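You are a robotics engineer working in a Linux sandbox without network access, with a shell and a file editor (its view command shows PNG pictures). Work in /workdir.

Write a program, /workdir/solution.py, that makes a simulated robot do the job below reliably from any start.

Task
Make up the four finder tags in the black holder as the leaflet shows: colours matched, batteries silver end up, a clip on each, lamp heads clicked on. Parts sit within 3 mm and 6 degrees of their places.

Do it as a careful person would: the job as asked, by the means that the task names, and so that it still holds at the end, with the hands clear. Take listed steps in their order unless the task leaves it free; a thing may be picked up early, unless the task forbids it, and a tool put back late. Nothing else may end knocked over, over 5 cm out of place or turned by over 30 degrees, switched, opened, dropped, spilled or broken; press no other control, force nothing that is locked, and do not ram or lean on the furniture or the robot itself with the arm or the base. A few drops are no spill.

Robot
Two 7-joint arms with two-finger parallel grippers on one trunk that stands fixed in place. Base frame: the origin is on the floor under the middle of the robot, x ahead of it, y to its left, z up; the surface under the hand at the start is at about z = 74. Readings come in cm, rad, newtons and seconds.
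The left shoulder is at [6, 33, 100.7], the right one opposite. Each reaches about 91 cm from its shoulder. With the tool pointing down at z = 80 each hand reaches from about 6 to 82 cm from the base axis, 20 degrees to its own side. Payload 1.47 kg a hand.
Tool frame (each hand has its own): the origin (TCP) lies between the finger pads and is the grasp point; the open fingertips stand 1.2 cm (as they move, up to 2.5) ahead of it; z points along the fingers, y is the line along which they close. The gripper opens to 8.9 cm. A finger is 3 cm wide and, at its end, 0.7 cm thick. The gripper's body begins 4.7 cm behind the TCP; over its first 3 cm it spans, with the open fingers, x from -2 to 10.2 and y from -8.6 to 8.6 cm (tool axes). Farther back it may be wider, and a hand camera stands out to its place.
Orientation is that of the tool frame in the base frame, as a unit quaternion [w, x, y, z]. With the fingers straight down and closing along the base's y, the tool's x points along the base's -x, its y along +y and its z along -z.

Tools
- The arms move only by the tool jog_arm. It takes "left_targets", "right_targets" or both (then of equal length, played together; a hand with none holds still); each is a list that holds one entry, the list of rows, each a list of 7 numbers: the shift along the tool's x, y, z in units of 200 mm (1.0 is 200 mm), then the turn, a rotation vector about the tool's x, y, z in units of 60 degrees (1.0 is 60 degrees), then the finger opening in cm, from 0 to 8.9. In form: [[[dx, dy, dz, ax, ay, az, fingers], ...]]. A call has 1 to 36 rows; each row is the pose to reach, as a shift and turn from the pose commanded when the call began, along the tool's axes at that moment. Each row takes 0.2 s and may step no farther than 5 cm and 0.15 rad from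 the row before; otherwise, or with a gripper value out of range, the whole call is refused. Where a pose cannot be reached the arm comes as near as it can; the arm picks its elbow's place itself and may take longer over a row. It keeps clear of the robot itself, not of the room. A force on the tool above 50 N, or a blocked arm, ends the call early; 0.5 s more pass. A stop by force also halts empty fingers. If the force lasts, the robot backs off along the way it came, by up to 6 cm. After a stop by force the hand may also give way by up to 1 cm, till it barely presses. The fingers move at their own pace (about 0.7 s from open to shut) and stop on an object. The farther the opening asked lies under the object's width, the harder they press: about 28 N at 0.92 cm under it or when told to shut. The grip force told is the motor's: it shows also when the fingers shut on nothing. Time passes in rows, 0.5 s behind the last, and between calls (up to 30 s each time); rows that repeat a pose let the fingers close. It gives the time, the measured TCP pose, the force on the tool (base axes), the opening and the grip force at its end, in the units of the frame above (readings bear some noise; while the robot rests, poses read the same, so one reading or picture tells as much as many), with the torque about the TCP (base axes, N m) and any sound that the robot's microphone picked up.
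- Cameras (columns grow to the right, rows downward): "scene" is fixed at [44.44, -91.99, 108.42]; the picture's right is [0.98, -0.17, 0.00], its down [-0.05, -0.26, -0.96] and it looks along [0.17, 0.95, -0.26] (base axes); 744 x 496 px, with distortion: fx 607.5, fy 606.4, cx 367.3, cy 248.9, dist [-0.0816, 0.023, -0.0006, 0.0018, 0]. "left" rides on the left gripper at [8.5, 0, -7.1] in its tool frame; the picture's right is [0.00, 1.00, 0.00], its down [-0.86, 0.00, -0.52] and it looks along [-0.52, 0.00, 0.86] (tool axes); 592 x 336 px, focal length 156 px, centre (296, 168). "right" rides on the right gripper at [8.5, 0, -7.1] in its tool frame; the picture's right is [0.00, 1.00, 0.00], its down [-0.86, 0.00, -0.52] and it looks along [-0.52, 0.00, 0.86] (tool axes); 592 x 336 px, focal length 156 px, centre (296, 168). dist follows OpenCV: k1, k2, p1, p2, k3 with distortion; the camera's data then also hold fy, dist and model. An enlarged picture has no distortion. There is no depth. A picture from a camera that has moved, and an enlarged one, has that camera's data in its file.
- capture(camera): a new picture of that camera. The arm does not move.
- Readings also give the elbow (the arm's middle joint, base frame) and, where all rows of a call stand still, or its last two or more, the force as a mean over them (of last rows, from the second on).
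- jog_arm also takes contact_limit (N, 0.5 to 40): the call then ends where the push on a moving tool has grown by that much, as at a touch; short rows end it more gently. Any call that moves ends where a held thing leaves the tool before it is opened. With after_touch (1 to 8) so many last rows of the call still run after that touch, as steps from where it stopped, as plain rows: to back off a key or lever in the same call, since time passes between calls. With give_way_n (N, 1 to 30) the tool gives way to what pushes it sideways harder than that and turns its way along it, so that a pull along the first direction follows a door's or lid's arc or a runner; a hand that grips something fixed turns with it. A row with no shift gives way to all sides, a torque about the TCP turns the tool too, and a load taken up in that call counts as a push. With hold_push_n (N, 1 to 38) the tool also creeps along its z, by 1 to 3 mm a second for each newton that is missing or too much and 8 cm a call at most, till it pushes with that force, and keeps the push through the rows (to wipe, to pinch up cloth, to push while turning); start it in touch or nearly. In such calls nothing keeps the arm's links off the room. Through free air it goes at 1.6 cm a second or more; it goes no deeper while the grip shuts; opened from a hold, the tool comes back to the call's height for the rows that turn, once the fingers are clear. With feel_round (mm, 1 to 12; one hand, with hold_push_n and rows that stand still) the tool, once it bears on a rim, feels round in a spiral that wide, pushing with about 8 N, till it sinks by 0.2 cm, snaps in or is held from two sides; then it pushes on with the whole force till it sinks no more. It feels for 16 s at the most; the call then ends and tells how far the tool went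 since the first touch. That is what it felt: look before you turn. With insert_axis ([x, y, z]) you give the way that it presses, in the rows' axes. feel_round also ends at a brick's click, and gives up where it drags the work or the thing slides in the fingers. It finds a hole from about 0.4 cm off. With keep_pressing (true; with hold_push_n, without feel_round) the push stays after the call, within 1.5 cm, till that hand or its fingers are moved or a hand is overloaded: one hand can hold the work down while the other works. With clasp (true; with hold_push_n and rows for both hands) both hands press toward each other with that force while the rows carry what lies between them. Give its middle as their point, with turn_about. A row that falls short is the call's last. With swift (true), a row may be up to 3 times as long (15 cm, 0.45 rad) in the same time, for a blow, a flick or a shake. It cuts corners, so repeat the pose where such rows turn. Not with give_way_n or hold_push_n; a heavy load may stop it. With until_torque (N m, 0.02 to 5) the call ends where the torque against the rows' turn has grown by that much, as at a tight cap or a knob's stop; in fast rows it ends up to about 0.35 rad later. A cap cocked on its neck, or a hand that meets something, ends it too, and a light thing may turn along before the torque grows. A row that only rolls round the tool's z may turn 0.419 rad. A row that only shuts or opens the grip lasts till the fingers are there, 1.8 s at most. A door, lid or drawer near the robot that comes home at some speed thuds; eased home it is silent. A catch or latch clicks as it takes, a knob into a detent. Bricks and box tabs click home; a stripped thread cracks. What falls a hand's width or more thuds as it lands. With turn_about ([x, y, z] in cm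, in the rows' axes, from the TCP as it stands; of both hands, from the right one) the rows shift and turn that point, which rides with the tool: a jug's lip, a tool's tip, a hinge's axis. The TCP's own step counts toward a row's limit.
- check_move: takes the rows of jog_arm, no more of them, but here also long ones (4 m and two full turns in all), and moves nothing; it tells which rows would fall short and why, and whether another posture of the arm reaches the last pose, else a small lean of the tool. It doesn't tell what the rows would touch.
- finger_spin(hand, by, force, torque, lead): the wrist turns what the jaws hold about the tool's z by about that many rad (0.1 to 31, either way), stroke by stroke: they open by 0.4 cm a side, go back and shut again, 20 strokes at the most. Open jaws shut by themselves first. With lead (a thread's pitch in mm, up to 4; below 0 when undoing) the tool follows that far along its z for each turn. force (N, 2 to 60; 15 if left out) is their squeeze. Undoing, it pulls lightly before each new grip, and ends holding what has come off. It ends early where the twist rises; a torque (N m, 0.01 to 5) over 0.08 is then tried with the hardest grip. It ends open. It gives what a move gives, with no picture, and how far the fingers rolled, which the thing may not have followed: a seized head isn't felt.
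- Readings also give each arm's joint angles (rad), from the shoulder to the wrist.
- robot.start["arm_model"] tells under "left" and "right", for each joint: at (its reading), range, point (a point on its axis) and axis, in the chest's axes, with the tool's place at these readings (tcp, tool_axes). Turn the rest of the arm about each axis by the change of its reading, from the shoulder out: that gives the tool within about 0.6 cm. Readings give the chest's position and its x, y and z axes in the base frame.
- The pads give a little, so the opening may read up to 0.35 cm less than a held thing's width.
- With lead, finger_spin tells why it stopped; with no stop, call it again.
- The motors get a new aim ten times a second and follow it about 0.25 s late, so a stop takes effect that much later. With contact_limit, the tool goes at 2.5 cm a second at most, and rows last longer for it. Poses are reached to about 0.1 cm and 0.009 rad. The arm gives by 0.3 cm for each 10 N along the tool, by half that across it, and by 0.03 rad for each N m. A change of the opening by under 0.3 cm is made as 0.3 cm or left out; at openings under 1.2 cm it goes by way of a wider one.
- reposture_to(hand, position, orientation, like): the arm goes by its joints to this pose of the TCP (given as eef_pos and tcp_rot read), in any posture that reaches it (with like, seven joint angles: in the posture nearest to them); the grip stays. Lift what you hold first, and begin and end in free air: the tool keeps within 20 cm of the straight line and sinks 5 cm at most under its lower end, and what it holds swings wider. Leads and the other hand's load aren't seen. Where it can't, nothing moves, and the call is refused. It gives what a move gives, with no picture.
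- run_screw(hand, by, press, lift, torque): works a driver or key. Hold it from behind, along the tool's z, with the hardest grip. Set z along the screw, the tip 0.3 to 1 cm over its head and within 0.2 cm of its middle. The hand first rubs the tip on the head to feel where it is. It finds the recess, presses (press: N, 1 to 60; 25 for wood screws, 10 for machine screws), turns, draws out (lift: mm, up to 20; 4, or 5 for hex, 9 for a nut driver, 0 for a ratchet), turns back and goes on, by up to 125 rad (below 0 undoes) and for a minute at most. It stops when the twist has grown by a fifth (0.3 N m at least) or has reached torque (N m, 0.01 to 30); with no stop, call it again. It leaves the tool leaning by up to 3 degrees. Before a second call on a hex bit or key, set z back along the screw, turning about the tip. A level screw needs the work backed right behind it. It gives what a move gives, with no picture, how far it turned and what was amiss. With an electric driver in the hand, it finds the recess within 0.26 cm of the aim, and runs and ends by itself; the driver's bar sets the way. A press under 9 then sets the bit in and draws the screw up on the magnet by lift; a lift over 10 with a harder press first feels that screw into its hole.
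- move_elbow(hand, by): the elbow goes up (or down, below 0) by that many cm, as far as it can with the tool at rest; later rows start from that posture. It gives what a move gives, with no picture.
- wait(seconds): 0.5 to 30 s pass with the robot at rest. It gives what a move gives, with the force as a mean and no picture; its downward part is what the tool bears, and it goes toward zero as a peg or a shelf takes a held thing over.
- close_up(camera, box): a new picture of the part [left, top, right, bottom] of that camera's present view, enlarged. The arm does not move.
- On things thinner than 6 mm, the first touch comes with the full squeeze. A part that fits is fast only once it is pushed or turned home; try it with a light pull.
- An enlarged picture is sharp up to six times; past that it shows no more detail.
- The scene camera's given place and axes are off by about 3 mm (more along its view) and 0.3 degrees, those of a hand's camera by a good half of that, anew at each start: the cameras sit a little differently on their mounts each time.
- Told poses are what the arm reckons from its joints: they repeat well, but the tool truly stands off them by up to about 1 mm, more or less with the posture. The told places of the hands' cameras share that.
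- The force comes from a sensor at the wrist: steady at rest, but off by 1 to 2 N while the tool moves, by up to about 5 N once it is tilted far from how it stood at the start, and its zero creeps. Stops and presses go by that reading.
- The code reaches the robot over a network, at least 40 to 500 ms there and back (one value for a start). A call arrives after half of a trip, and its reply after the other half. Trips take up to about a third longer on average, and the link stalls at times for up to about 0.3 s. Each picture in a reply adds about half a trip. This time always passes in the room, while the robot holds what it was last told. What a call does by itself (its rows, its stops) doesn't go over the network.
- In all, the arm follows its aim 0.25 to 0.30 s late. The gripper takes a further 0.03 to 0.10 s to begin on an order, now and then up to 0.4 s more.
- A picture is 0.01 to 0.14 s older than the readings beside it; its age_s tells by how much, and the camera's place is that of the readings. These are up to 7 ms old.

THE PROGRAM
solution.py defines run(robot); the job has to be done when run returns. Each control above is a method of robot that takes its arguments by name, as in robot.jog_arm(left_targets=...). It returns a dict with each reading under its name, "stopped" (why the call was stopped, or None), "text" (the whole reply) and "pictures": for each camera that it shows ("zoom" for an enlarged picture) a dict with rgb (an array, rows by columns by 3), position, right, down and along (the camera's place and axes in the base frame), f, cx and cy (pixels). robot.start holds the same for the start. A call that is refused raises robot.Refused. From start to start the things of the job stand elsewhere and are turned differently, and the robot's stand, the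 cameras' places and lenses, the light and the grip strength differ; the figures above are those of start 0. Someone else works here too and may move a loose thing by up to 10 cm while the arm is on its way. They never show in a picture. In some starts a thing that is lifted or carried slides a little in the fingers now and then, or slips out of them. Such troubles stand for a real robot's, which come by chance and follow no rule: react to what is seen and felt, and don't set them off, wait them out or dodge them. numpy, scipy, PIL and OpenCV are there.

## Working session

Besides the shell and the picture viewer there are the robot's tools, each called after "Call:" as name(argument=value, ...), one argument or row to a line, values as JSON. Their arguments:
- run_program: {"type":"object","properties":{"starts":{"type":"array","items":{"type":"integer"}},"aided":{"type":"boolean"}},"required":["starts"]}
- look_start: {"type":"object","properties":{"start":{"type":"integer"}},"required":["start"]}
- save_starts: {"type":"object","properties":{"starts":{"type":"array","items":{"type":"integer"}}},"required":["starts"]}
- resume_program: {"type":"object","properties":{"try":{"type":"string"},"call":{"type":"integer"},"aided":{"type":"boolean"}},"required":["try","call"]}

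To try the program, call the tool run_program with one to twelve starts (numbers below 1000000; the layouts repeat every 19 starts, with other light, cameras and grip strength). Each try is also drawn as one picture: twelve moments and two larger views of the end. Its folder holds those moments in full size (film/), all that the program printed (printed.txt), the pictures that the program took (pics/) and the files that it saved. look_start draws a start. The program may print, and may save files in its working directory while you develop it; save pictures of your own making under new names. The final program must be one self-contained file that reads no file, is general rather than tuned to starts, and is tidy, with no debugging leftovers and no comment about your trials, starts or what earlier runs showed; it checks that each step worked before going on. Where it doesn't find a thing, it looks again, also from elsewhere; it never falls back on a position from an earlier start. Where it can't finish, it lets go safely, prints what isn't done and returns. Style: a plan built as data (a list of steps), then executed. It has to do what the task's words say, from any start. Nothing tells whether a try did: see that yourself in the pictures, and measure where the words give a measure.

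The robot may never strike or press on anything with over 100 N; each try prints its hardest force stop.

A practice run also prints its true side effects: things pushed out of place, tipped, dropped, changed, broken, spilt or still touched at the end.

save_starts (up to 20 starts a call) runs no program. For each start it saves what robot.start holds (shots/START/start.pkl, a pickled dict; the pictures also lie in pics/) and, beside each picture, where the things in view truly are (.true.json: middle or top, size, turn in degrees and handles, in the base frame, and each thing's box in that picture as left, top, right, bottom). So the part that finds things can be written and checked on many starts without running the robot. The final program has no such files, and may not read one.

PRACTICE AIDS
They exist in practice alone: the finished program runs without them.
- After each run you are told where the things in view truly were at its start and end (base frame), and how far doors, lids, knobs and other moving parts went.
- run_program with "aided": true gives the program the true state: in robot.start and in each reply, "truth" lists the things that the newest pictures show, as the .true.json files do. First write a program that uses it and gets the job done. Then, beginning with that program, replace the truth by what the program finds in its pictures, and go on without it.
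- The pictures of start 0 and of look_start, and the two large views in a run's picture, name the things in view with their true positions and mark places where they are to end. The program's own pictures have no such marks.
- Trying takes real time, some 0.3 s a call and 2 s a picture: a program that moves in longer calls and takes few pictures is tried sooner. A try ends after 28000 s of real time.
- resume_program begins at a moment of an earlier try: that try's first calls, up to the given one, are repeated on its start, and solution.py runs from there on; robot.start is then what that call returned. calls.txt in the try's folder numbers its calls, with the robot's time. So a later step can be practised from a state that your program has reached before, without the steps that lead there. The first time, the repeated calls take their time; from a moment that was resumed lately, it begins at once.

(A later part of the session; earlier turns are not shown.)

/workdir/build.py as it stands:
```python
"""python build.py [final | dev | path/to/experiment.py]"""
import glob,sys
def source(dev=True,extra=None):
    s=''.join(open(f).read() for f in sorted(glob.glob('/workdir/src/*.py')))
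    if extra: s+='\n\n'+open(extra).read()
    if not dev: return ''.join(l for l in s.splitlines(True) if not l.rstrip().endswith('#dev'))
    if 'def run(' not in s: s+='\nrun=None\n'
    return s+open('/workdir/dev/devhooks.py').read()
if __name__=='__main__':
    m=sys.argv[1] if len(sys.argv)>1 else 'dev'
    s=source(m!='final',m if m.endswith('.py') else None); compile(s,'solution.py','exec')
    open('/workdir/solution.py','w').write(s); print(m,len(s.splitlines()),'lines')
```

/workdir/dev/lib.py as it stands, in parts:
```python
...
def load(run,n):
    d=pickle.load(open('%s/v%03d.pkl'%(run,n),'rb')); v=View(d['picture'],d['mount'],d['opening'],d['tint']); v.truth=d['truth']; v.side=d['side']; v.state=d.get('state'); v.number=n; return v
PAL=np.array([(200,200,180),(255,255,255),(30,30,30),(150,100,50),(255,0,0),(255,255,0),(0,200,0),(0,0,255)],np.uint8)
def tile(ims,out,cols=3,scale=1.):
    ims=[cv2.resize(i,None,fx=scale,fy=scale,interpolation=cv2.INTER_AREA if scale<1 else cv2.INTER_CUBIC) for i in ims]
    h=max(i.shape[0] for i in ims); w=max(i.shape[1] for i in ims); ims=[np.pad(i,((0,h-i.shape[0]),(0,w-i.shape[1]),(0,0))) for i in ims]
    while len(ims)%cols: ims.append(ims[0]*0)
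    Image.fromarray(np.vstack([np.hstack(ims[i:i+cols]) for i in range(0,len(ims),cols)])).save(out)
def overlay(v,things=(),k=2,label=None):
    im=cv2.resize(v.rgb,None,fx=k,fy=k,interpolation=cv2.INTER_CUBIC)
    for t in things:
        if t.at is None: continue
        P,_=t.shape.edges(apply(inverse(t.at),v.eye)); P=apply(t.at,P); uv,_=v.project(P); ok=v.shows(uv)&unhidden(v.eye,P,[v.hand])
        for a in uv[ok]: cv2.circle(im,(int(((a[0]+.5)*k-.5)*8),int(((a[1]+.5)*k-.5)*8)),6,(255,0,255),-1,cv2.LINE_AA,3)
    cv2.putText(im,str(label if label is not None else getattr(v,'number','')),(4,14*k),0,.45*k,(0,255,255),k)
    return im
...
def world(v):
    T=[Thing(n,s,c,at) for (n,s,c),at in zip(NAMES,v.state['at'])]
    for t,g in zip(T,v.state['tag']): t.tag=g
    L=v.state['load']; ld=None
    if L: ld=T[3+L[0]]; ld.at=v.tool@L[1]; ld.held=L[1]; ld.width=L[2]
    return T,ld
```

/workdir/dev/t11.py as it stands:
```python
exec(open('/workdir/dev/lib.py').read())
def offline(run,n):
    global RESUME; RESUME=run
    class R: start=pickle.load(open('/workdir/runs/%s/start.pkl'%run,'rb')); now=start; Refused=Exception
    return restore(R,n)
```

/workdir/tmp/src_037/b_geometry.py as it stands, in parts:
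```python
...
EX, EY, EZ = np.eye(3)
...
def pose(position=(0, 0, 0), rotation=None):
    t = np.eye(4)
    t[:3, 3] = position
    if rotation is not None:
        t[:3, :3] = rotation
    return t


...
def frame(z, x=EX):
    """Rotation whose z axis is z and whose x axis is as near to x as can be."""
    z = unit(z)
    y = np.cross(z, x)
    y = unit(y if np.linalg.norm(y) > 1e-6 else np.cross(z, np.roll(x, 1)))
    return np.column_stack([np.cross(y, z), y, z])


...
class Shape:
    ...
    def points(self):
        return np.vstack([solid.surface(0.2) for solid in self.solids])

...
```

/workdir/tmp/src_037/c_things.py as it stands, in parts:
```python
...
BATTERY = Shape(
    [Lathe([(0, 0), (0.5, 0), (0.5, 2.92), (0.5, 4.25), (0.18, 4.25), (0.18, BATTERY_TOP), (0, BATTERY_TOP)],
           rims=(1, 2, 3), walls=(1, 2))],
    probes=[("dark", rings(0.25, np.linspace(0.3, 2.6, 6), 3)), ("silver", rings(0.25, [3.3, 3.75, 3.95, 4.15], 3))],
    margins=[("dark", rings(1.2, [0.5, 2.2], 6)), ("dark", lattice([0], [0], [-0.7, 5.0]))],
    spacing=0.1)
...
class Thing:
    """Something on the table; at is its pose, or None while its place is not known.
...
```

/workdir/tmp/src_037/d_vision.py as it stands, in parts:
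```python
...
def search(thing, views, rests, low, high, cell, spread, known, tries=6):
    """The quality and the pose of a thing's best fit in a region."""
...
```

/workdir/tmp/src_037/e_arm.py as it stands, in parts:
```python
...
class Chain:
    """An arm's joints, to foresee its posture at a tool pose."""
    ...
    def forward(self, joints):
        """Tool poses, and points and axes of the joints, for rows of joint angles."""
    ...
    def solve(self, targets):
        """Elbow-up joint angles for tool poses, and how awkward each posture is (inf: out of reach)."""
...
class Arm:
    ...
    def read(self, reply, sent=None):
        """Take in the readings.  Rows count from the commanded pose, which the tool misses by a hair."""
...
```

```bash
cd /workdir && grep -n 'MOVE\|TROUBLE\|DROP\|inspect\|not easy\|fell short\|PUSH\|swing\|near the hole' runs/038_start104/log.txt | cut -c1-200 | head -30; grep -n 'MOVE\|TROUBLE\|DROP\|inspect\|not easy\|fell short\|PUSH\|swing' runs/038_start102/log.txt | cut -c1-200 | sed -n 7,70p
```

```text
49:  near the hole clip 4.048
50:  near the hole clip 4.786
51:MOVE red red barrel left fit 0.538 [49.65 4.484 79.17]z[-0.000 0.003 -1.000]x[-0.000 -1.000 -0.003] lean 0.000 0.900 spin 0.000
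90:  near the hole clip 22.000
91:  near the hole blue lamp head 4.591
92:MOVE green green barrel left fit 0.448 [43.90 -9.844 79.21]z[-0.002 -0.004 -1.000]x[0.707 -0.707 0.002] lean 0.000 0.900 spin 0.000
128:  near the hole clip 22.000
134:inspect clip 0.869 [57.43 -10.45 74.70]z[-0.308 0.609 0.730]x[0.257 -0.686 0.681]
135:  near the hole clip 22.000
136:  near the hole clip 6.501
142:inspect clip 0.809 [59.02 8.176 76.48]z[-0.000 0.005 1.000]x[-0.677 -0.736 0.003]
143:  near the hole clip 6.496
144:MOVE yellow clip left aside 4.041 [59.02 8.186 79.10]z[0.000 -0.005 -1.000]x[0.844 0.536 -0.002] lean 0.000 0.900 spin 15.000
159:DROP clip 3 [56.47 5.525 86.50]z[0.008 -0.003 -1.000]x[0.932 0.363 0.006]
160:TROUBLE dropped on purpose: clip 
170:  near the hole clip 22.000
171:  near the hole blue lamp head 4.592
172:MOVE yellow yellow barrel left fit 0.448 [67.75 17.93 79.18]z[0.002 -0.001 -1.000]x[0.966 -0.259 0.002] lean 0.000 0.900 spin 0.000
189:DROP yellow barrel 1 [67.76 17.96 86.08]z[-0.000 -0.000 -1.000]x[0.966 -0.258 -0.000]
190:TROUBLE dropped on purpose: yellow barrel 
201:  near the hole clip 22.000
202:  near the hole blue lamp head 4.592
203:MOVE yellow yellow barrel left fit 0.448 [67.80 17.95 79.30]z[0.000 -0.001 -1.000]x[0.966 -0.259 0.001] lean 0.000 0.900 spin 0.000
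240:  near the hole clip 22.000
241:MOVE blue blue barrel left fit 0.555 [54.54 32.27 79.15]z[0.167 -0.043 -0.985]x[0.951 -0.255 0.172] lean 10.000 0.900 spin 0.000
257:TROUBLE the left arm was stopped: stopped in row 7 (left hand): the held thing left the tool; the commanded pose is now the measured one 
267:  near the hole clip 22.000
268:MOVE blue blue barrel left fit 0.553 [54.57 27.22 79.16]z[0.167 -0.044 -0.985]x[0.951 -0.255 0.173] lean 10.000 0.900 spin 0.000
308:MOVE blue battery left fit 0.255 [50.74 7.805 79.75]z[0.158 -0.079 -0.984]x[0.852 -0.494 0.176] lean 10.000 0.900 spin 0.000
348:MOVE green battery left fit 0.260 [50.73 13.02 79.74]z[0.155 -0.088 -0.984]x[0.852 -0.492 0.179] lean 10.000 0.900 spin 0.000
191:inspect clip 0.810 [67.01 -1.742 74.78]z[0.164 0.661 0.732]x[-0.179 -0.710 0.681]
193:MOVE blue clip right aside 10.849 [66.30 -4.566 77.06]z[0.010 0.035 -0.999]x[0.242 0.969 0.036] lean 45.000 0.450 spin 0.000
230:inspect clip 0.793 [53.32 20.60 74.77]z[0.338 0.588 0.734]x[-0.367 -0.636 0.679]
231:MOVE blue blue barrel right fit 0.544 [53.83 -6.254 79.21]z[0.146 0.082 -0.986]x[0.854 0.493 0.168] lean 10.000 0.900 spin 0.000
266:MOVE blue battery right fit 0.255 [60.73 12.42 79.76]z[0.128 0.119 -0.985]x[0.695 0.697 0.174] lean 10.000 0.900 spin 0.000
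303:MOVE green battery right fit 0.487 [60.52 17.38 79.67]z[0.243 0.242 -0.939]x[0.664 0.665 0.343] lean 20.000 0.900 spin 0.000
336:MOVE yellow battery right fit 0.680 [60.18 22.56 79.52]z[0.435 0.255 -0.864]x[0.749 0.430 0.504] lean 30.000 0.900 spin 0.000
360:TROUBLE it is not clear how the battery is held 
379:inspect battery 0.522 [52.84 28.87 74.10]z[-0.220 0.004 0.975]x[0.923 0.324 0.207]
390:inspect battery 0.210 [61.77 23.15 74.23]z[-0.164 -0.039 0.986]x[0.986 -0.007 0.164]
397:inspect battery 0.253 [61.48 18.01 74.16]z[-0.101 -0.055 0.993]x[0.995 -0.005 0.101]
418:inspect battery 0.411 [60.73 47.77 74.36]z[0.012 -1.000 -0.009]x[0.000 -0.009 1.000]
426:inspect battery 0.000 None
434:inspect battery 0.176 [61.51 17.89 75.34]z[-0.210 0.016 0.978]x[0.978 0.001 0.210]
466:inspect battery 0.305 [42.97 -24.64 73.68]z[0.098 0.968 0.230]x[-0.019 -0.229 0.973]
472:inspect battery 0.217 [41.59 -15.75 80.14]z[0.225 -0.103 -0.969]x[0.752 -0.614 0.240]
478:inspect battery 0.271 [42.91 -13.76 74.41]z[0.002 1.000 0.000]x[-0.000 -0.000 1.000]
480:MOVE yellow battery left fit 0.253 [60.69 28.25 79.75]z[0.183 0.004 -0.983]x[0.983 -0.001 0.183] lean 10.000 0.900 spin 0.000
499:DROP battery 3 [62.35 23.20 86.88]z[0.161 0.001 -0.987]x[0.987 0.002 0.161]
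500:TROUBLE dropped on purpose: battery 
516:inspect battery 0.230 [61.06 12.54 78.39]z[0.116 0.065 -0.991]x[0.993 -0.007 0.115]
537:inspect battery 0.558 [52.52 28.93 74.06]z[-0.146 -0.014 0.989]x[0.932 0.333 0.143]
538:MOVE yellow battery left fit 0.671 [51.46 28.69 79.26]z[0.293 0.101 -0.951]x[0.818 0.488 0.304] lean 10.000 0.900 spin 0.000
573:  not easy 12.079 [3.5]
574:  not easy 12.079 [3.5]
575:MOVE red battery left aside 6.085 [59.23 32.62 76.58]z[0.001 -0.003 -1.000]x[0.398 -0.917 0.004] lean 90.000 0.900 spin 0.000
600:inspect battery 0.865 [48.18 6.909 74.49]z[0.865 -0.501 -0.014]x[0.012 -0.007 1.000]
601:  not easy 11.673 [3.4]
602:MOVE red battery left aside 5.996 [50.11 5.792 76.61]z[-0.012 0.007 -1.000]x[0.865 -0.501 -0.014] lean 90.000 0.900 spin 0.000
627:inspect battery 0.866 [48.17 7.012 74.47]z[0.863 -0.505 -0.013]x[0.011 -0.006 1.000]
628:  not easy 12.322 [3.4]
629:MOVE red battery left aside 6.039 [50.10 5.886 76.59]z[-0.011 0.006 -1.000]x[0.863 -0.505 -0.013] lean 90.000 0.900 spin 0.000
652:inspect battery 0.864 [48.19 7.061 74.47]z[0.863 -0.504 -0.006]x[0.005 -0.003 1.000]
653:  not easy 10.422 [3.4]
654:MOVE red blue lamp head left aside 1.778 [55.88 1.791 77.23]z[0.013 0.025 -1.000]x[-0.449 -0.893 -0.028] lean 90.000 0.900 spin 0.000
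677:inspect blue lamp head 0.882 [52.05 11.81 75.24]z[0.869 -0.493 -0.042]x[0.036 -0.020 0.999]
678:  not easy 10.422 [3.4]
679:MOVE red blue lamp head left aside 1.439 [53.43 11.02 77.21]z[-0.036 0.020 -0.999]x[0.869 -0.493 -0.042] lean 90.000 0.900 spin 0.000
702:inspect blue lamp head 0.872 [52.15 11.91 75.20]z[0.867 -0.498 -0.033]x[0.029 -0.016 0.999]
703:  not easy 10.422 [3.4]
704:MOVE red blue lamp head left aside 1.467 [53.51 11.13 77.18]z[-0.029 0.016 -0.999]x[0.867 -0.498 -0.033] lean 90.000 0.900 spin 0.000
727:inspect blue lamp head 0.875 [52.21 12.02 75.19]z[0.867 -0.497 -0.034]x[0.029 -0.017 0.999]
728:  not easy 10.422 [3.4]
729:MOVE red blue lamp head left aside 1.477 [53.57 11.24 77.17]z[-0.029 0.017 -0.999]x[0.867 -0.497 -0.034] lean 90.000 0.900 spin 0.000
744:DROP blue lamp head 1 [53.47 11.28 79.69]z[-0.041 0.021 -0.999]x[0.871 -0.490 -0.046]
745:TROUBLE dropped on purpose: blue lamp head 
754:  not easy 10.422 [3.4]
755:MOVE red blue lamp head left aside 1.427 [51.20 11.59 77.21]z[-0.024 0.013 -1.000]x[0.887 -0.460 -0.027] lean 90.000 0.900 spin 0.000
778:inspect blue lamp head 0.874 [52.08 11.81 75.24]z[0.868 -0.494 -0.044]x[0.038 -0.022 0.999]
779:  not easy 10.422 [3.4]
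780:MOVE red blue lamp head left aside 1.446 [53.46 11.02 77.21]z[-0.038 0.022 -0.999]x[0.868 -0.494 -0.044] lean 90.000 0.900 spin 0.000
803:inspect blue lamp head 0.876 [52.19 12.07 75.25]z[0.863 -0.503 -0.042]x[0.036 -0.021 0.999]
804:  not easy 10.422 [3.4]
805:MOVE red blue lamp head left aside 1.425 [53.56 11.28 77.22]z[-0.036 0.021 -0.999]x[0.863 -0.503 -0.042] lean 90.000 0.900 spin 0.000
828:inspect blue lamp head 0.873 [52.16 11.98 75.25]z[0.865 -0.499 -0.047]x[0.041 -0.024 0.999]
829:  not easy 10.422 [3.4]
830:MOVE red blue lamp head left aside 1.456 [53.54 11.18 77.21]z[-0.041 0.024 -0.999]x[0.865 -0.499 -0.047] lean 90.000 0.900 spin 0.000
853:inspect blue lamp head 0.872 [52.10 11.97 75.25]z[0.863 -0.502 -0.049]x[0.042 -0.025 0.999]
854:  not easy 10.422 [3.4]
860:inspect clip 0.800 [47.32 12.82 74.75]z[-0.392 -0.552 0.736]x[0.430 0.598 0.677]
861:  not easy 10.422 [3.4]
862:MOVE red clip left aside 3.376 [47.17 12.61 76.89]z[0.003 0.010 -1.000]x[-0.582 -0.813 -0.010] lean 42.000 0.900 spin 0.000
877:DROP clip 2 [51.11 15.41 81.15]z[-0.022 -0.085 -0.996]x[-0.397 -0.914 0.086]
878:TROUBLE dropped on purpose: clip 
```

```bash
cd /workdir && sed -n '336,392p' runs/038_start102/log.txt | cut -c1-250; sed -n '530,545p' runs/038_start102/log.txt | cut -c1-200
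```

```text
MOVE yellow battery right fit 0.680 [60.18 22.56 79.52]z[0.435 0.255 -0.864]x[0.749 0.430 0.504] lean 30.000 0.900 spin 0.000
   #202 jog r 8  t 313.500 [60.1, 22.64, 84.06] w 1.890 g 0.100 F [-0.3, -0.6, -0.1] q [0.9, 0.91, -0.12, 1.26, -0.13, 0.47, 0.43]  
   view 80 f 156
   view 81 f 826
track battery 0.704 56.548 [0.055 0.001 -0.003] 0.659
   #205 jog r 2  t 314.800 [60.24, 22.58, 83.52] w 1.890 g 0.000 F [-0.3, -0.4, -0.1] q [0.89, 0.92, -0.11, 1.26, -0.13, 0.46, 0.42]  
   #206 jog r 11 {'contact_limit': 6} t 317.600 [60.24, 22.61, 79.56] w 1.890 g 0.000 F [-0.3, -0.6, 0.1] q [0.9, 0.99, -0.12, 1.25, -0.13, 0.39, 0.44]  
   view 82 f 583
track battery 0.724 62.184 [0.022 0.012 0.011] 1.465
   #208 jog r 2  t 319.000 [60.24, 22.61, 79.57] w 1.040 g 27.700 F [-0.3, -0.8, 0.0] q [0.9, 0.99, -0.12, 1.25, -0.13, 0.39, 0.44]  
   view 83 f 609
load battery 0.804 57.967 [-0.112 -0.004 0.152] [-0.130 0.942 -0.129] true-est(tool) [0.140 0.018 -0.170] tilt 0 vs 2.1
  setting 0.492 0
  stand off [-4.281 -2.583 3.000] 0.823
   #210 jog r 11  t 322.500 [66.95, 6.17, 90.34] w 1.040 g 27.400 F [-0.4, -0.6, -0.2] q [0.56, 0.62, 0.02, 1.55, -0.06, 0.47, 0.07]  
   view 84 f 618
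load battery 0.962 41.794 [-0.989 0.004 0.072] [0.118 -18.74 0.094] true-est(tool) [1.182 -0.008 -0.274] tilt 2 vs 18.4
   view 85 f 868
base yellow barrel 0.936 113.538 [-0.054 -0.029 0.069] [0.147 0.042]
  setting 1.460 22
   #213 jog r 7  t 326.300 [70.86, 9.11, 87.71] w 1.040 g 28.200 F [-0.4, -0.3, -0.3] q [1.07, 0.91, -0.61, 1.43, -0.28, 0.28, 1.04]  
   #214 jog r 4 {'contact_limit': 4} t 327.700 [70.82, 9.02, 87.15] w 1.040 g 27.900 F [-0.4, -0.4, -0.2] q [1.07, 0.92, -0.61, 1.43, -0.28, 0.27, 1.04]  
   view 86 f 851
load battery 0.621 30.000 [-0.009 -0.001 0.004] [0.011 -0.027 0.022] true-est(tool) [1.142 -0.073 -0.306] tilt 17 vs 0.0
TROUBLE it is not clear how the battery is held 
   #216 jog r 2  t 328.900 [70.81, 9.04, 87.17] w 1.040 g 28.100 F [-0.4, -0.4, -0.2] q [1.07, 0.92, -0.61, 1.43, -0.28, 0.27, 1.04]  
   #217 jog r 8  t 331.100 [70.83, 9.04, 90.2] w 1.040 g 27.800 F [-0.4, -0.5, -0.3] q [1.06, 0.86, -0.6, 1.43, -0.28, 0.32, 1.01]  
   #218 jog r 19  t 335.700 [52.01, 26.88, 82.16] w 1.040 g 28.200 F [0.2, -0.6, -0.2] q [0.29, 1.06, 0.77, 1.46, 0.1, 0.28, -1.12]  
   view 87 f 854
load battery 0.714 30.000 [-0.024 -0.001 0.015] [-0.020 -0.101 -0.037] true-est(tool) [1.163 0.022 -0.253] tilt 17 vs 0.1
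   #220 jog r 3  t 337.900 [52.02, 26.87, 80.82] w 1.040 g 28.000 F [-0.1, -0.4, -0.2] q [0.29, 1.09, 0.77, 1.45, 0.09, 0.27, -1.13]  
   #221 jog r 8 {'contact_limit': 4} t 340.100 [52.02, 26.83, 79.65] w 1.040 g 27.600 F [0.3, -0.6, 0.1] q [0.29, 1.11, 0.76, 1.44, 0.09, 0.26, -1.14]  
   #222 jog r 2  t 341.300 [52.02, 26.83, 79.64] w 1.890 g 0.100 F [0.0, -0.5, 0.1] q [0.29, 1.11, 0.76, 1.44, 0.09, 0.26, -1.14]  
   #223 jog r 6  t 343.100 [51.98, 26.8, 85.13] w 1.890 g 0.100 F [-0.2, -0.3, 0.0] q [0.27, 1.0, 0.78, 1.47, 0.1, 0.32, -1.08]  
   #224 jog r 3  t 344.600 [51.98, 26.79, 92.84] w 1.890 g 0.000 F [0.0, -0.2, 0.1] q [0.26, 0.86, 0.79, 1.46, 0.11, 0.44, -1.0]  
   #225 rep r 0  t 347.900 [42.4, 28.01, 97.9] w 1.890 g 0.000 F [-0.4, -0.8, 0.1] q [1.14, 0.79, -0.01, 0.92, -0.31, 1.28, 1.19]  
   #226 jog r 5  t 349.700 [42.34, 27.99, 85.62] w 1.890 g 0.000 F [-0.4, -0.4, -0.4] q [1.14, 0.85, -0.03, 1.18, -0.35, 0.99, 1.3]  
   view 88 f 727
   #228 jog r 3  t 351.300 [42.32, 27.97, 92.85] w 1.890 g 0.000 F [-0.3, -0.1, -0.4] q [1.14, 0.79, -0.02, 1.07, -0.33, 1.14, 1.24]  
   #229 rep r 0  t 354.500 [24.89, -54.9, 102.01] w 1.890 g 0.100 F [-0.3, -0.5, -0.2] q [-0.87, -0.66, 0.0, 2.46, 0.0, 1.34, -0.86]  
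   #230 rep l 0  t 357.300 [50.01, 28.08, 107.12] w 3.000 g 0.100 F [0.2, 0.0, 0.7] q [0.09, 0.14, 0.0, 1.54, 0.03, 1.76, 0.09]  
   #231 jog l 6  t 359.100 [49.95, 28.08, 89.6] w 3.000 g 0.100 F [0.2, 0.1, 0.4] q [0.09, 0.22, 0.0, 1.95, 0.03, 1.27, 0.08]  
   view 89 f 685
inspect battery 0.522 [52.84 28.87 74.10]z[-0.220 0.004 0.975]x[0.923 0.324 0.207]
lost battery
   #233 jog l 6  t 362.500 [41.68, 20.96, 95.75] w 3.000 g 0.200 F [0.6, 0.3, -0.5] q [0.2, -0.4, 0.14, 2.5, 0.01, 0.91, 0.33]  
   view 90 f 291
   #235 jog l 5  t 364.400 [41.58, 34.94, 95.76] w 3.000 g 0.000 F [0.4, 0.2, -0.3] q [0.06, -0.49, -0.11, 2.56, -0.06, 0.92, -0.01]  
   view 91 f 290
racked 0.469 [61.05 23.04 74.46]z[0.001 0.004 1.000]x[1.000 -0.003 -0.001]
   #237 jog l 7  t 367.200 [59.15, 23.11, 90.1] w 3.000 g 0.100 F [0.8, 0.2, 0.6] q [0.16, 0.54, -0.0, 1.47, 0.05, 1.43, 0.15]  
   view 92 f 693
   #239 jog l 13  t 370.800 [51.13, 17.35, 83.76] w 3.000 g 0.100 F [0.3, 0.9, -0.6] q [0.64, 0.13, -0.2, 2.4, -1.05, 0.52, 1.87]  
   view 93 f 533
inspect battery 0.210 [61.77 23.15 74.23]z[-0.164 -0.039 0.986]x[0.986 -0.007 0.164]
lost battery
racked 0.446 [61.01 17.85 74.46]z[0.002 0.002 1.000]x[1.000 -0.003 -0.002]
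find battery [60.87 0.578 76.70] 0.444
   #314 jog l 4  t 497.300 [50.99, 7.09, 92.95] w 1.810 g 0.100 F [0.4, 1.0, -1.0] q [0.88, 0.1, -0.18, 2.14, -0.74, 0.83, 1.71]  
   #315 rep l 0  t 500.000 [49.89, 29.03, 98.01] w 1.810 g 0.100 F [0.8, -0.3, 0.8] q [0.13, 0.14, -0.06, 1.8, 0.03, 1.5, 0.07]  
   #316 jog l 4  t 501.500 [49.95, 28.97, 89.58] w 1.810 g 0.200 F [0.5, 0.2, 1.1] q [0.13, 0.22, -0.05, 1.95, 0.03, 1.27, 0.06]  
   view 122 f 688
   #318 jog l 9  t 504.600 [43.6, 24.22, 85.66] w 1.810 g 0.000 F [0.4, 0.7, -0.5] q [0.12, -0.22, 0.18, 2.7, -0.5, 0.47, 1.25]  
   view 123 f 565
inspect battery 0.558 [52.52 28.93 74.06]z[-0.146 -0.014 0.989]x[0.932 0.333 0.143]
MOVE yellow battery left fit 0.671 [51.46 28.69 79.26]z[0.293 0.101 -0.951]x[0.818 0.488 0.304] lean 10.000 0.900 spin 0.000
   #320 jog l 4  t 508.400 [51.46, 28.83, 83.76] w 1.810 g 0.100 F [0.1, 0.6, -0.8] q [0.04, 0.04, 0.06, 2.51, -0.43, 0.33, 1.01]  
   view 124 f 156
  weak battery 0.238 30
   view 125 f 803
track battery 0.533 101.365 [-0.034 0.116 -0.006] 12.369
   #323 jog l 3  t 510.000 [51.56, 28.67, 83.35] w 1.810 g 0.100 F [0.3, 0.8, -0.5] q [0.08, 0.07, 0.06, 2.45, -0.54, 0.44, 1.34]  
   #324 jog l 11 {'contact_limit': 6} t 512.800 [51.47, 28.7, 79.29] w 1.810 g 0.000 F [0.3, 0.6, -0.6] q [0.09, 0.19, 0.02, 2.45, -0.68, 0.34, 1.47]  
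```

```bash
cd /workdir && cat > dev/t23.py <<'E'
exec(open('/workdir/dev/t11.py').read())
run='038_start102'
ims=[]
for n in (83,84,86,87):
    v=load('runs/'+run,n); w=load('runs/'+run,n+1); T,ld=world(w) if n<87 else world(v)
    L=(w.state if n<87 else v.state)['load']; t=Thing('b',BATTERY,at=v.tool@L[1])
    ims+= [overlay(v,[t],k=1)]
for n in (88,89,122,123):
    v=load('runs/'+run,n); ims+= [overlay(v,k=1)]
    print(n,[ (t['name'],t.get('centre'),t.get('tilt')) for t in v.truth if 'battery' in t['name']])
for n in (88,89,122,123):
    v=load('runs/'+run,n); ims+= [PAL[v.paints]]
tile(ims,'tmp/show.png',cols=4,scale=0.8)
E
python dev/t23.py
```

```text
88 [('battery', [61.1, 28.3, 76.7], 0), ('battery', [51.9, 28.9, 76.2], 0), ('battery', [72.0, 2.9, 79.6], 0), ('battery', [72.1, -3.2, 79.6], 0)]
89 [('battery', [61.1, 28.3, 76.7], 0), ('battery', [51.9, 28.9, 76.2], 0), ('battery', [72.0, 2.9, 79.6], 0), ('battery', [72.1, -3.2, 79.6], 0)]
122 [('battery', [58.6, 34.2, 74.5], 90), ('battery', [51.9, 28.9, 76.2], 0), ('battery', [72.0, 2.9, 79.6], 0), ('battery', [72.1, -3.2, 79.6], 0)]
123 [('battery', [58.6, 34.2, 74.5], 90), ('battery', [51.9, 28.9, 76.2], 0), ('battery', [72.0, 2.9, 79.6], 0), ('battery', [72.1, -3.2, 79.6], 0)]
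```

View /workdir/tmp/show.png

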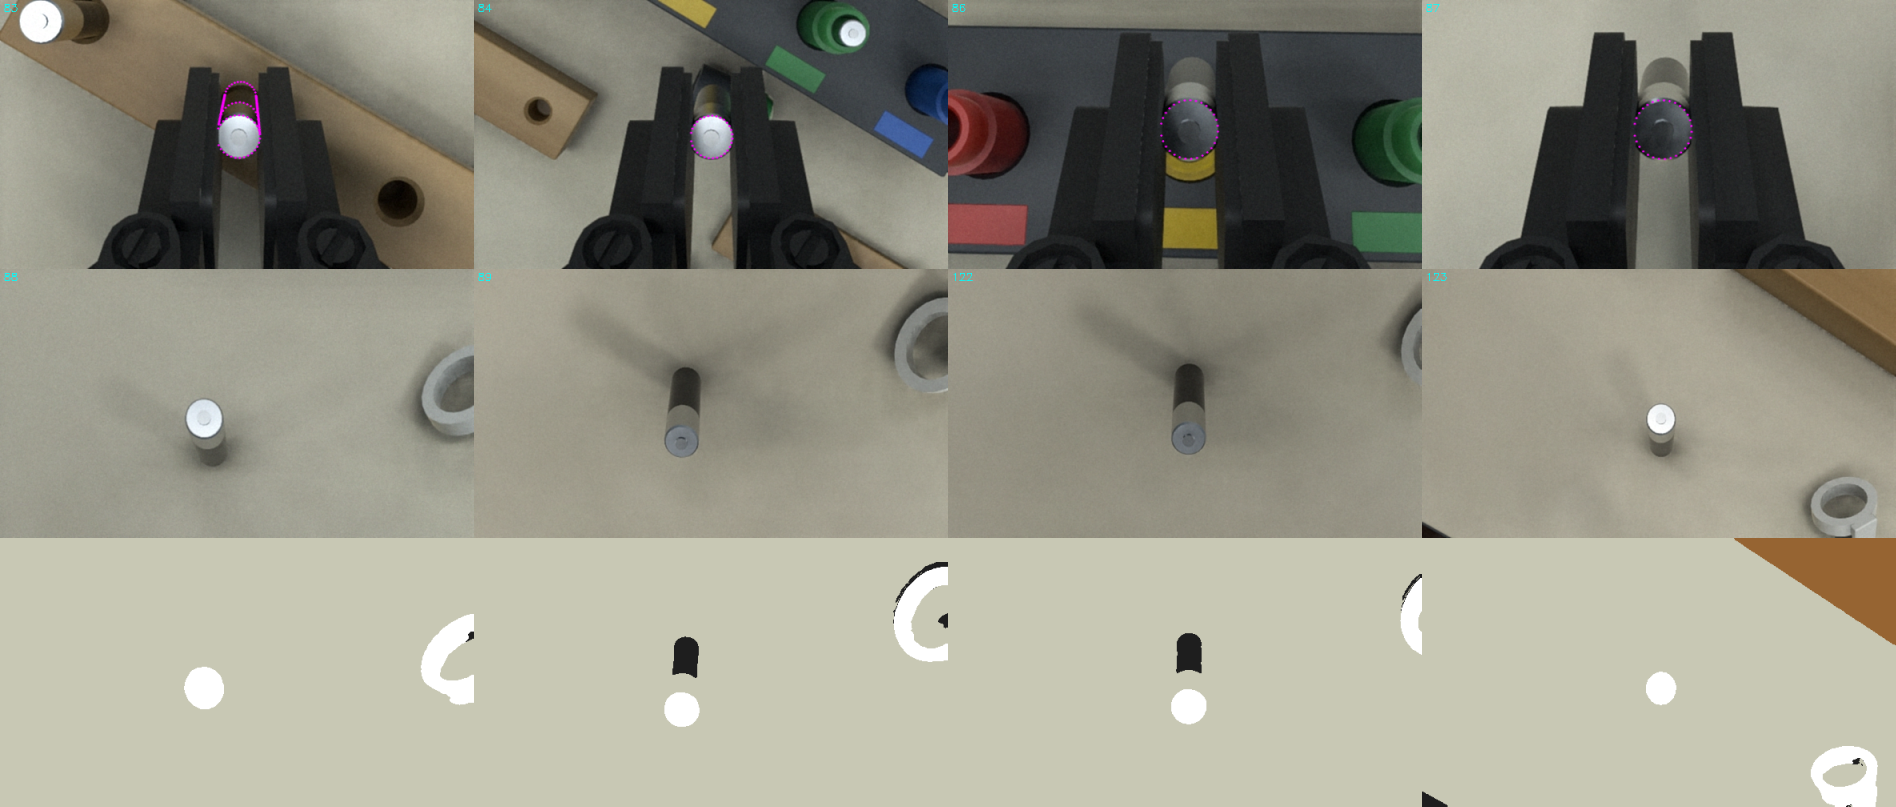

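```bash
cd /workdir && cat > dev/t25.py <<'E'
exec(open('/workdir/dev/lib.py').read())
import re
start=pickle.load(open('runs/038_start107/start.pkl','rb'))
ch={s[0]:Chain(start,s) for s in ('left','right')}
print(np.round(ch['l'].points,1), np.round(ch['l'].zero,2))
pq=ch['l'].solve(pose((25,55,102),frame(-EZ))[None])[0]; print('parked',np.round(pq,2),np.round(ch['l'].forward(pq)[1][0],1))
rows=[]
for f in sorted(glob.glob('runs/0[23]*/log.txt')):
    last=None
    for l in open(f):
        m=re.match(r'\s+#(\d+) (\w+) (\w) .* q \[(.*?)\](.*)',l)
        if not m: continue
        q=np.array([float(x) for x in m[4].split(',')]); s=m[3]
        why=re.search(r'would meet (the [\w ]+?)[;)]',m[5])
        rows.append((f.split('/')[1],s,q,why[1] if why else ''))
for s in 'lr':
    R=[r for r in rows if r[1]==s]; Q=np.array([r[2] for r in R]); tools,P,_=ch[s].forward(Q)
    other=ch['r' if s=='l' else 'l'].points[0]
    D=np.linalg.norm((P-other)[:,:,:2],axis=2)
    seen=set()
    for r,d,p,t in zip(R,D,P,tools):
        key=(r[0],r[3],tuple(np.round(d[3:]/2)))
        if (r[3] or d[3:].min()<29) and key not in seen:
            seen.add(key); print(r[0],s,r[3] or '-',np.round(d[3:],1),np.round(p[5],0),np.round(t[:3,3],0))
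E
python dev/t25.py | cut -c1-170 | head -90
```

```text
[[6.000e+00 3.300e+01 1.007e+02]
 [6.000e+00 3.300e+01 1.007e+02]
 [1.000e-01 3.780e+01 1.290e+02]
 [4.700e+00 3.570e+01 1.303e+02]
 [3.630e+01 2.030e+01 1.305e+02]
 [3.630e+01 2.030e+01 1.305e+02]
 [4.310e+01 1.680e+01 1.208e+02]] [ 0.69 -0.26 -0.24  2.04 -0.06  1.35 -2.67]
parked [[-0.86 -0.65  0.    2.46 -0.    1.33 -0.86]] [[  6.   33.  100.7]
 [  6.   33.  100.7]
 [ -5.7  19.6 124. ]
 [ -3.   22.7 127.1]
 [ 20.   49.3 126.7]
 [ 20.   49.3 126.7]
 [ 25.   55.  117. ]]
020_start22 l - [45.5 26.1 26.1 27.2] [ 29. -21. 119.] [ 35. -30.  95.]
020_start22 l - [45.1 22.8 22.8 24.1] [ 26. -21. 125.] [ 35. -38. 107.]
020_start22 l - [42.2 23.9 23.9 24. ] [ 27. -21.  99.] [ 35. -38.  82.]
020_start22 l - [39.9 28.4 28.4 33.7] [ 30. -17. 103.] [ 47. -23.  85.]
020_start24 l - [48.2 28.4 28.4 27.9] [ 29. -16. 132.] [ 32. -23. 107.]
020_start24 l - [46.9 28.4 28.4 27.9] [ 29. -16. 106.] [ 32. -23.  81.]
020_start27 l - [48.4 26.  26.  24.2] [ 23. -14. 107.] [ 32. -21.  84.]
020_start27 l - [44.6 28.3 28.3 31.3] [ 32. -22. 115.] [ 42. -32.  93.]
020_start30 l - [49.8 27.1 27.1 26.7] [ 28. -17. 120.] [ 33. -24.  96.]
020_start30 l the other arm [46.8 20.4 20.4 18.9] [ 19. -17. 109.] [ 27. -22.  85.]
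020_start30 l - [48.8 20.1 20.1 18.8] [ 19. -17. 117.] [ 27. -22.  93.]
020_start30 l - [49.8 19.2 19.2 17.7] [ 17. -17. 122.] [ 26. -22.  98.]
020_start30 l the other arm [47.6 19.3 19.3 17.5] [ 18. -18. 112.] [ 26. -23.  88.]
020_start31 l - [45.3 24.6 24.6 25.7] [ 28. -22. 120.] [ 33. -29.  96.]
020_start31 l - [47.6 26.7 26.7 28. ] [ 28. -17. 132.] [ 34. -20. 107.]
020_start31 l - [46.5 27.5 27.5 28. ] [ 28. -17. 107.] [ 34. -20.  82.]
020_start31 l - [47.2 18.5 18.5 17.1] [ 18. -19. 120.] [ 24. -27.  96.]
020_start31 l - [59.9 30.5 30.5 25.8] [ 18.  -5. 120.] [ 23. -12.  96.]
020_start31 l - [36.6 28.5 28.5 36.5] [ 30. -18.  95.] [ 55. -19.  89.]
020_start31 l - [37.2 28.9 28.9 36.8] [ 30. -17. 101.] [ 55. -18.  94.]
020_start33 l - [45.5 26.2 26.2 27.3] [ 30. -21. 120.] [ 35. -30.  96.]
020_start33 l - [48.4 27.  27.  28. ] [ 28. -17. 131.] [ 35. -23. 107.]
020_start33 l - [44.7 27.5 27.5 28.9] [ 30. -20. 106.] [ 37. -26.  82.]
020_start33 l - [44.5 26.9 26.9 28.2] [ 30. -20. 105.] [ 37. -27.  81.]
020_start33 l - [38.3 25.5 25.5 32.8] [ 28. -20. 100.] [ 50. -20.  85.]
020_start33 l - [36.5 28.7 28.7 36.5] [ 30. -17.  93.] [ 55. -18.  85.]
020_start33 l - [37.3 28.8 28.8 36.5] [ 30. -17. 100.] [ 55. -18.  94.]
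020_start34 l - [45.6 26.5 26.5 27.6] [ 30. -21. 119.] [ 35. -30.  96.]
020_start34 l the other arm [49.3 22.9 22.9 19.3] [ 18. -14. 109.] [ 26. -21.  85.]
020_start34 l - [51.7 22.7 22.7 19.4] [ 18. -14. 116.] [ 26. -21.  92.]
020_start34 l - [53.3 21.9 21.9 18.2] [ 16. -14. 121.] [ 25. -21.  98.]
020_start34 l the other arm [53.  21.8 21.8 18.1] [ 16. -14. 120.] [ 25. -21.  97.]
020_start34 l - [46.  26.1 26.1 25.9] [ 28. -18. 131.] [ 31. -25. 107.]
020_start34 l - [43.4 25.3 25.3 26.1] [ 29. -22. 106.] [ 32. -29.  81.]
020_start34 l - [42.9 25.9 25.9 26.7] [ 29. -22. 102.] [ 32. -29.  77.]
020_start34 l - [44.7 21.6 21.6 22.6] [ 25. -22. 119.] [ 32. -35.  98.]
020_start34 l - [43.  22.6 22.6 23.3] [ 26. -22. 105.] [ 32. -35.  83.]
020_start34 l - [41.1 29.  29.  34. ] [ 29. -15. 102.] [ 49. -16.  86.]
020_start34 l - [36.5 28.9 28.9 36.6] [ 30. -17.  93.] [ 55. -18.  86.]
020_start34 l - [48.3 31.4 31.4 28.7] [ 28. -11. 101.] [ 36. -23.  80.]
020_start34 l - [49.5 31.2 31.2 28.7] [ 28. -11. 104.] [ 36. -22.  83.]
020_start34 l - [47.9 22.1 22.1 19.5] [ 19. -15. 108.] [ 28. -23.  85.]
020_start35 l - [61.8 31.6 31.6 27.8] [ 18.  -4. 122.] [26. -9. 98.]
020_start35 l - [56.9 32.1 32.1 27.7] [ 19.  -4. 108.] [27. -9. 84.]
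020_start35 l - [60.3 31.8 31.8 27.9] [ 18.  -4. 117.] [27. -9. 93.]
020_start35 l - [47.8 28.9 28.9 28.5] [ 30. -16. 132.] [ 33. -23. 107.]
020_start35 l - [46.9 29.2 29.2 28.9] [ 30. -17. 106.] [ 33. -23.  82.]
020_start36 l - [45.7 26.1 26.1 27.1] [ 29. -21. 119.] [ 35. -30.  96.]
020_start36 l - [43.8 13.1 13.1 12.7] [ 16. -24. 120.] [ 23. -36.  99.]
020_start36 l the other arm [43.8 13.1 13.1 12.5] [ 15. -24. 118.] [ 23. -36.  97.]
021_start54 l - [53.4 29.8 29.8 28.9] [ 27. -12. 125.] [ 33. -19. 101.]
022_start35 l - [53.2 29.8 29.8 28.9] [ 27. -12. 125.] [ 34. -19. 101.]
022_start35 l - [61.8 31.7 31.7 28. ] [ 18.  -4. 122.] [27. -9. 98.]
022_start35 l - [56.9 32.3 32.3 28. ] [ 19.  -4. 108.] [27. -9. 84.]
022_start35 l - [60.3 31.8 31.8 27.9] [ 18.  -4. 117.] [27. -9. 93.]
022_start35 l - [47.6 29.1 29.1 28.8] [ 30. -16. 132.] [ 33. -23. 107.]
022_start35 l - [46.8 29.  29.  28.7] [ 30. -17. 106.] [ 33. -23.  82.]
022_start41 l - [45.8 26.3 26.3 27.2] [ 29. -21. 119.] [ 35. -30.  95.]
022_start41 l - [45.  22.5 22.5 23.8] [ 25. -21. 125.] [ 34. -39. 107.]
022_start41 l - [42.1 23.9 23.9 24. ] [ 27. -21.  99.] [ 35. -38.  81.]
022_start41 l - [40.9 23.8 23.8 23.8] [ 27. -21.  95.] [ 34. -38.  77.]
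022_start43 l - [48.  28.1 28.1 27.5] [ 29. -17. 132.] [ 32. -23. 107.]
022_start43 l - [46.8 28.  28.  27.4] [ 29. -16. 106.] [ 32. -23.  81.]
022_start43 l the other arm [57.6 26.  26.  22.2] [ 11.  -8. 114.] [19. -8. 89.]
022_start43 l - [58.9 26.  26.  22.2] [ 10.  -7. 118.] [19. -8. 93.]
022_start43 l - [46.9 24.5 24.5 24.7] [ 27. -20. 120.] [ 32. -29.  96.]
022_start44 l - [49.9 27.3 27.3 26.9] [ 28. -17. 120.] [ 33. -24.  96.]
022_start44 l - [50.3 29.1 29.1 28.1] [ 28. -14. 132.] [ 32. -21. 107.]
022_start44 l - [48.3 29.2 29.2 28.1] [ 28. -14. 106.] [ 32. -21.  81.]
022_start44 l - [46.9 29.2 29.2 28.1] [ 28. -14. 101.] [ 32. -21.  77.]
022_start44 l - [39.3 28.7 28.7 38.4] [ 32. -20.  94.] [ 55. -14.  86.]
022_start46 l - [52.6 25.8 25.8 24.5] [ 22. -13. 121.] [ 32. -20.  98.]
022_start46 l - [48.9 26.3 26.3 24.2] [ 23. -13. 107.] [ 32. -21.  84.]
022_start49 l - [49.9 27.6 27.6 27.3] [ 28. -17. 119.] [ 34. -24.  95.]
022_start49 l the other arm [46.7 20.8 20.8 19.3] [ 19. -17. 109.] [ 27. -22.  85.]
022_start49 l - [49.  20.4 20.4 19.2] [ 19. -17. 117.] [ 27. -22.  93.]Traceback (most recent call last):
  File "/workdir/dev/t25.py", line 24, in <module>
    seen.add(key); print(r[0],s,r[3] or '-',np.round(d[3:],1),np.round(p[5],0),np.round(t[:3,3],0))
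                   ~~~~~^^^^^^^^^^^^^^^^^^^^^^^^^^^^^^^^^^^^^^^^^^^^^^^^^^^^^^^^^^^^^^^^^^^^^^^^^^^
BrokenPipeError: [Errno 32] Broken pipe
```

```bash
cd /workdir && cat > dev/t25.py <<'E'
exec(open('/workdir/dev/lib.py').read())
import re
start=pickle.load(open('runs/038_start107/start.pkl','rb'))
ch={s[0]:Chain(start,s) for s in ('left','right')}
parked={}
for s,y in (('l',55),('r',-55)):
    pq=ch[s].solve(pose((25,y,102),frame(-EZ))[None])[0]; P=ch[s].forward(pq)[1][0]
    parked[s]=[np.linspace(a,b,15) for a,b in ((P[0]-27*EZ,P[0]),(P[0],P[3]),(P[3],P[4]))]
rows=[]
for f in sorted(glob.glob('runs/0[23]*/log.txt')):
    for l in open(f):
        m=re.match(r'\s+#(\d+) (\w+) (\w) .* q \[(.*?)\](.*)',l)
        if not m: continue
        q=np.array([float(x) for x in m[4].split(',')]); s=m[3]
        why=re.search(r'would meet (the [\w ]+?)[;)]',m[5])
        rows.append((f.split('/')[1],s,q,why[1] if why else ''))
import collections; print(collections.Counter(r[3] for r in rows))
out=[]
for s in 'lr':
    R=[r for r in rows if r[1]==s]; Q=np.array([r[2] for r in R]); tools,P,_=ch[s].forward(Q)
    segs=parked['r' if s=='l' else 'l']
    pts=np.stack([P[:,5],P[:,6],tools[:,:3,3]-12*tools[:,:3,2]],1)
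    D=np.stack([np.linalg.norm(pts[:,:,None]-g,axis=3).min(2) for g in segs],2)
    seen=set()
    for r,d,p,t in zip(R,D,P,tools):
        key=(r[3],tuple(np.round(p[5]/3)))
        if (r[3] or d.min()<21.5) and key not in seen:
            seen.add(key); out.append((d.min(),r[0],s,r[3] or '-',np.round(d.min(1),0),d.min(0).argmin(),np.round(p[5],0),np.round(t[:3,3],0)))
for o in sorted(out,key=lambda o:o[0]): print(round(o[0],1),*o[1:])
E
python dev/t25.py | cut -c1-170 | head -70
```

```text
Counter({'': 32661, 'the other arm': 69})
14.4 024_start63 l - [18. 14. 16.] 2 [  9. -12. 135.] [ 18. -19. 112.]
14.6 020_start36 l - [15. 16. 16.] 2 [ 16. -24. 120.] [ 23. -36.  99.]
14.9 035_start157 l - [15. 16. 18.] 2 [ 17. -24. 124.] [ 25. -35. 102.]
15.1 020_start36 l the other arm [15. 15. 15.] 1 [ 15. -24. 118.] [ 23. -36.  97.]
15.3 024_start63 l the other arm [17. 15. 16.] 1 [ 10. -11. 131.] [ 18. -19. 108.]
15.4 031_start126 l - [16. 15. 16.] 1 [ 17. -25. 117.] [ 26. -33.  94.]
16.0 035_start157 l - [17. 16. 16.] 0 [ 18. -23. 115.] [ 25. -35.  94.]
16.1 031_start126 l - [16. 17. 18.] 2 [ 15. -18. 128.] [ 24. -26. 105.]
16.3 027_start86 l - [16. 26. 29.] 0 [ 20. -25.  92.] [ 41. -14.  81.]
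16.5 027_start86 l - [17. 26. 29.] 0 [ 20. -25.  96.] [ 41. -14.  84.]
16.6 027_start86 l - [17. 26. 29.] 0 [ 20. -25.  91.] [ 41. -14.  79.]
16.7 038_start104 r - [17. 24. 26.] 2 [ 17.  23. 119.] [ 38.  19. 104.]
16.8 038_start104 r the other arm [17. 22. 25.] 1 [ 18.  24. 112.] [38. 19. 96.]
16.8 038_start104 r - [17. 22. 25.] 1 [ 18.  24. 112.] [38. 19. 96.]
16.9 031_start126 l the other arm [17. 17. 18.] 2 [ 15. -18. 124.] [ 24. -26. 101.]
16.9 038_start104 r the other arm [17. 23. 25.] 1 [ 18.  23. 113.] [38. 19. 96.]
16.9 038_start104 r - [17. 23. 25.] 1 [ 18.  23. 113.] [38. 19. 96.]
16.9 027_start86 l the other arm [17. 27. 29.] 0 [ 21. -25.  97.] [ 41. -14.  85.]
17.1 038_start104 r - [17. 23. 25.] 1 [ 18.  23. 116.] [ 38.  19. 100.]
17.2 038_start107 r - [17. 21. 24.] 0 [14. 18. 91.] [37. 17. 80.]
17.3 038_start107 r - [17. 21. 24.] 0 [13. 17. 92.] [37. 17. 81.]
17.6 020_start30 l the other arm [19. 18. 19.] 0 [ 18. -18. 112.] [ 26. -23.  88.]
17.8 038_start108 r - [18. 18. 19.] 2 [ 17.  20. 122.] [26. 25. 98.]
17.9 038_start108 r the other arm [18. 18. 18.] 1 [ 18.  20. 118.] [26. 25. 94.]
18.1 038_start101 l - [18. 19. 19.] 2 [ 18. -20. 125.] [ 23. -27. 100.]
18.1 038_start101 l the other arm [20. 18. 19.] 1 [ 14. -13. 124.] [ 23. -20. 101.]
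18.1 038_start106 l - [18. 22. 25.] 0 [ 16. -18.  95.] [ 35. -13.  78.]
18.2 038_start106 l the other arm [18. 22. 25.] 0 [ 16. -18.  97.] [ 35. -13.  80.]
18.2 033_start146 r the other arm [21. 18. 19.] 0 [ 19.  16. 108.] [26. 24. 85.]
18.3 038_start105 r the other arm [18. 26. 29.] 0 [ 20.  22. 102.] [41. 14. 89.]
18.4 027_start70 r the other arm [20. 18. 19.] 1 [ 17.  16. 118.] [26. 24. 95.]
18.4 038_start106 l - [18. 23. 25.] 0 [ 17. -18.  97.] [ 35. -13.  79.]
18.4 038_start101 l - [19. 18. 19.] 1 [ 14. -13. 128.] [ 23. -20. 105.]
18.4 038_start106 l - [18. 22. 25.] 0 [ 17. -18.  94.] [ 35. -13.  77.]
18.5 038_start104 r the other arm [19. 24. 26.] 0 [22. 23. 99.] [38. 19. 79.]
18.5 020_start31 l - [20. 19. 19.] 1 [ 18. -19. 120.] [ 24. -27.  96.]
18.5 031_start125 l the other arm [21. 19. 19.] 0 [ 18. -14. 110.] [ 26. -22.  87.]
18.5 033_start136 r - [19. 26. 29.] 0 [18. 19. 98.] [37.  7. 84.]
18.6 027_start79 r - [19. 26. 29.] 0 [19. 20. 93.] [37.  7. 79.]
18.6 027_start70 r the other arm [20. 19. 19.] 0 [ 19.  17. 108.] [27. 24. 85.]
18.6 038_start101 l the other arm [19. 19. 19.] 1 [ 18. -20. 120.] [ 24. -27.  96.]
18.6 038_start105 r - [19. 26. 29.] 0 [21. 22. 90.] [42. 14. 77.]
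18.6 027_start79 r - [19. 26. 29.] 0 [19. 19. 97.] [37.  7. 84.]
18.7 027_start79 r the other arm [19. 27. 30.] 1 [ 19.  19. 103.] [37.  7. 90.]
18.7 038_start105 r - [19. 26. 29.] 0 [21. 22. 96.] [42. 14. 83.]
18.7 038_start101 l - [19. 19. 19.] 1 [ 18. -20. 120.] [ 24. -27.  96.]
18.7 033_start146 r - [20. 19. 19.] 1 [ 17.  17. 121.] [26. 24. 98.]
18.8 020_start34 l the other arm [20. 19. 19.] 1 [ 16. -14. 120.] [ 25. -21.  97.]
18.8 027_start79 r - [19. 27. 29.] 0 [19. 19. 94.] [37.  7. 81.]
18.9 020_start30 l the other arm [20. 19. 20.] 0 [ 19. -17. 109.] [ 27. -22.  85.]
18.9 027_start70 r - [20. 19. 19.] 1 [ 17.  16. 120.] [26. 24. 97.]
18.9 020_start34 l - [20. 19. 20.] 1 [ 16. -14. 121.] [ 25. -21.  98.]
19.0 038_start101 l the other arm [22. 19. 20.] 0 [ 17. -13. 109.] [ 24. -21.  85.]
19.0 023_start51 r - [23. 19. 20.] 0 [ 18.  13. 107.] [26. 23. 84.]
19.1 038_start104 r the other arm [19. 25. 27.] 0 [ 22.  23. 102.] [39. 17. 83.]
19.1 038_start105 r - [19. 27. 29.] 0 [21. 21. 94.] [42. 13. 81.]
19.1 020_start30 l - [19. 19. 20.] 1 [ 17. -17. 122.] [ 26. -22.  98.]
19.3 020_start34 l the other arm [22. 19. 20.] 0 [ 18. -14. 109.] [ 26. -21.  85.]
19.3 038_start101 l - [22. 19. 20.] 1 [ 17. -13. 117.] [ 24. -21.  93.]
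19.5 020_start34 l - [22. 19. 20.] 0 [ 19. -15. 108.] [ 28. -23.  85.]
19.5 020_start30 l - [20. 19. 20.] 1 [ 19. -17. 117.] [ 27. -22.  93.]
19.7 027_start70 r - [21. 20. 20.] 1 [ 19.  16. 116.] [27. 24. 93.]
19.8 023_start53 l - [20. 21. 21.] 1 [ 23. -24. 106.] [ 31. -36.  84.]
19.8 022_start41 l - [22. 20. 21.] 2 [ 25. -21. 125.] [ 34. -39. 107.]
19.8 020_start34 l - [22. 20. 20.] 1 [ 18. -14. 116.] [ 26. -21.  92.]
19.8 035_start153 l the other arm [20. 20. 21.] 0 [ 20. -20. 109.] [ 33. -27.  88.]
19.9 031_start125 l - [21. 20. 20.] 1 [ 17. -14. 121.] [ 26. -21.  98.]
19.9 038_start104 r - [20. 25. 27.] 1 [ 22.  23. 111.] [39. 16. 93.]
20.0 023_start53 l - [20. 22. 23.] 2 [ 23. -24. 119.] [ 31. -36.  98.]
```

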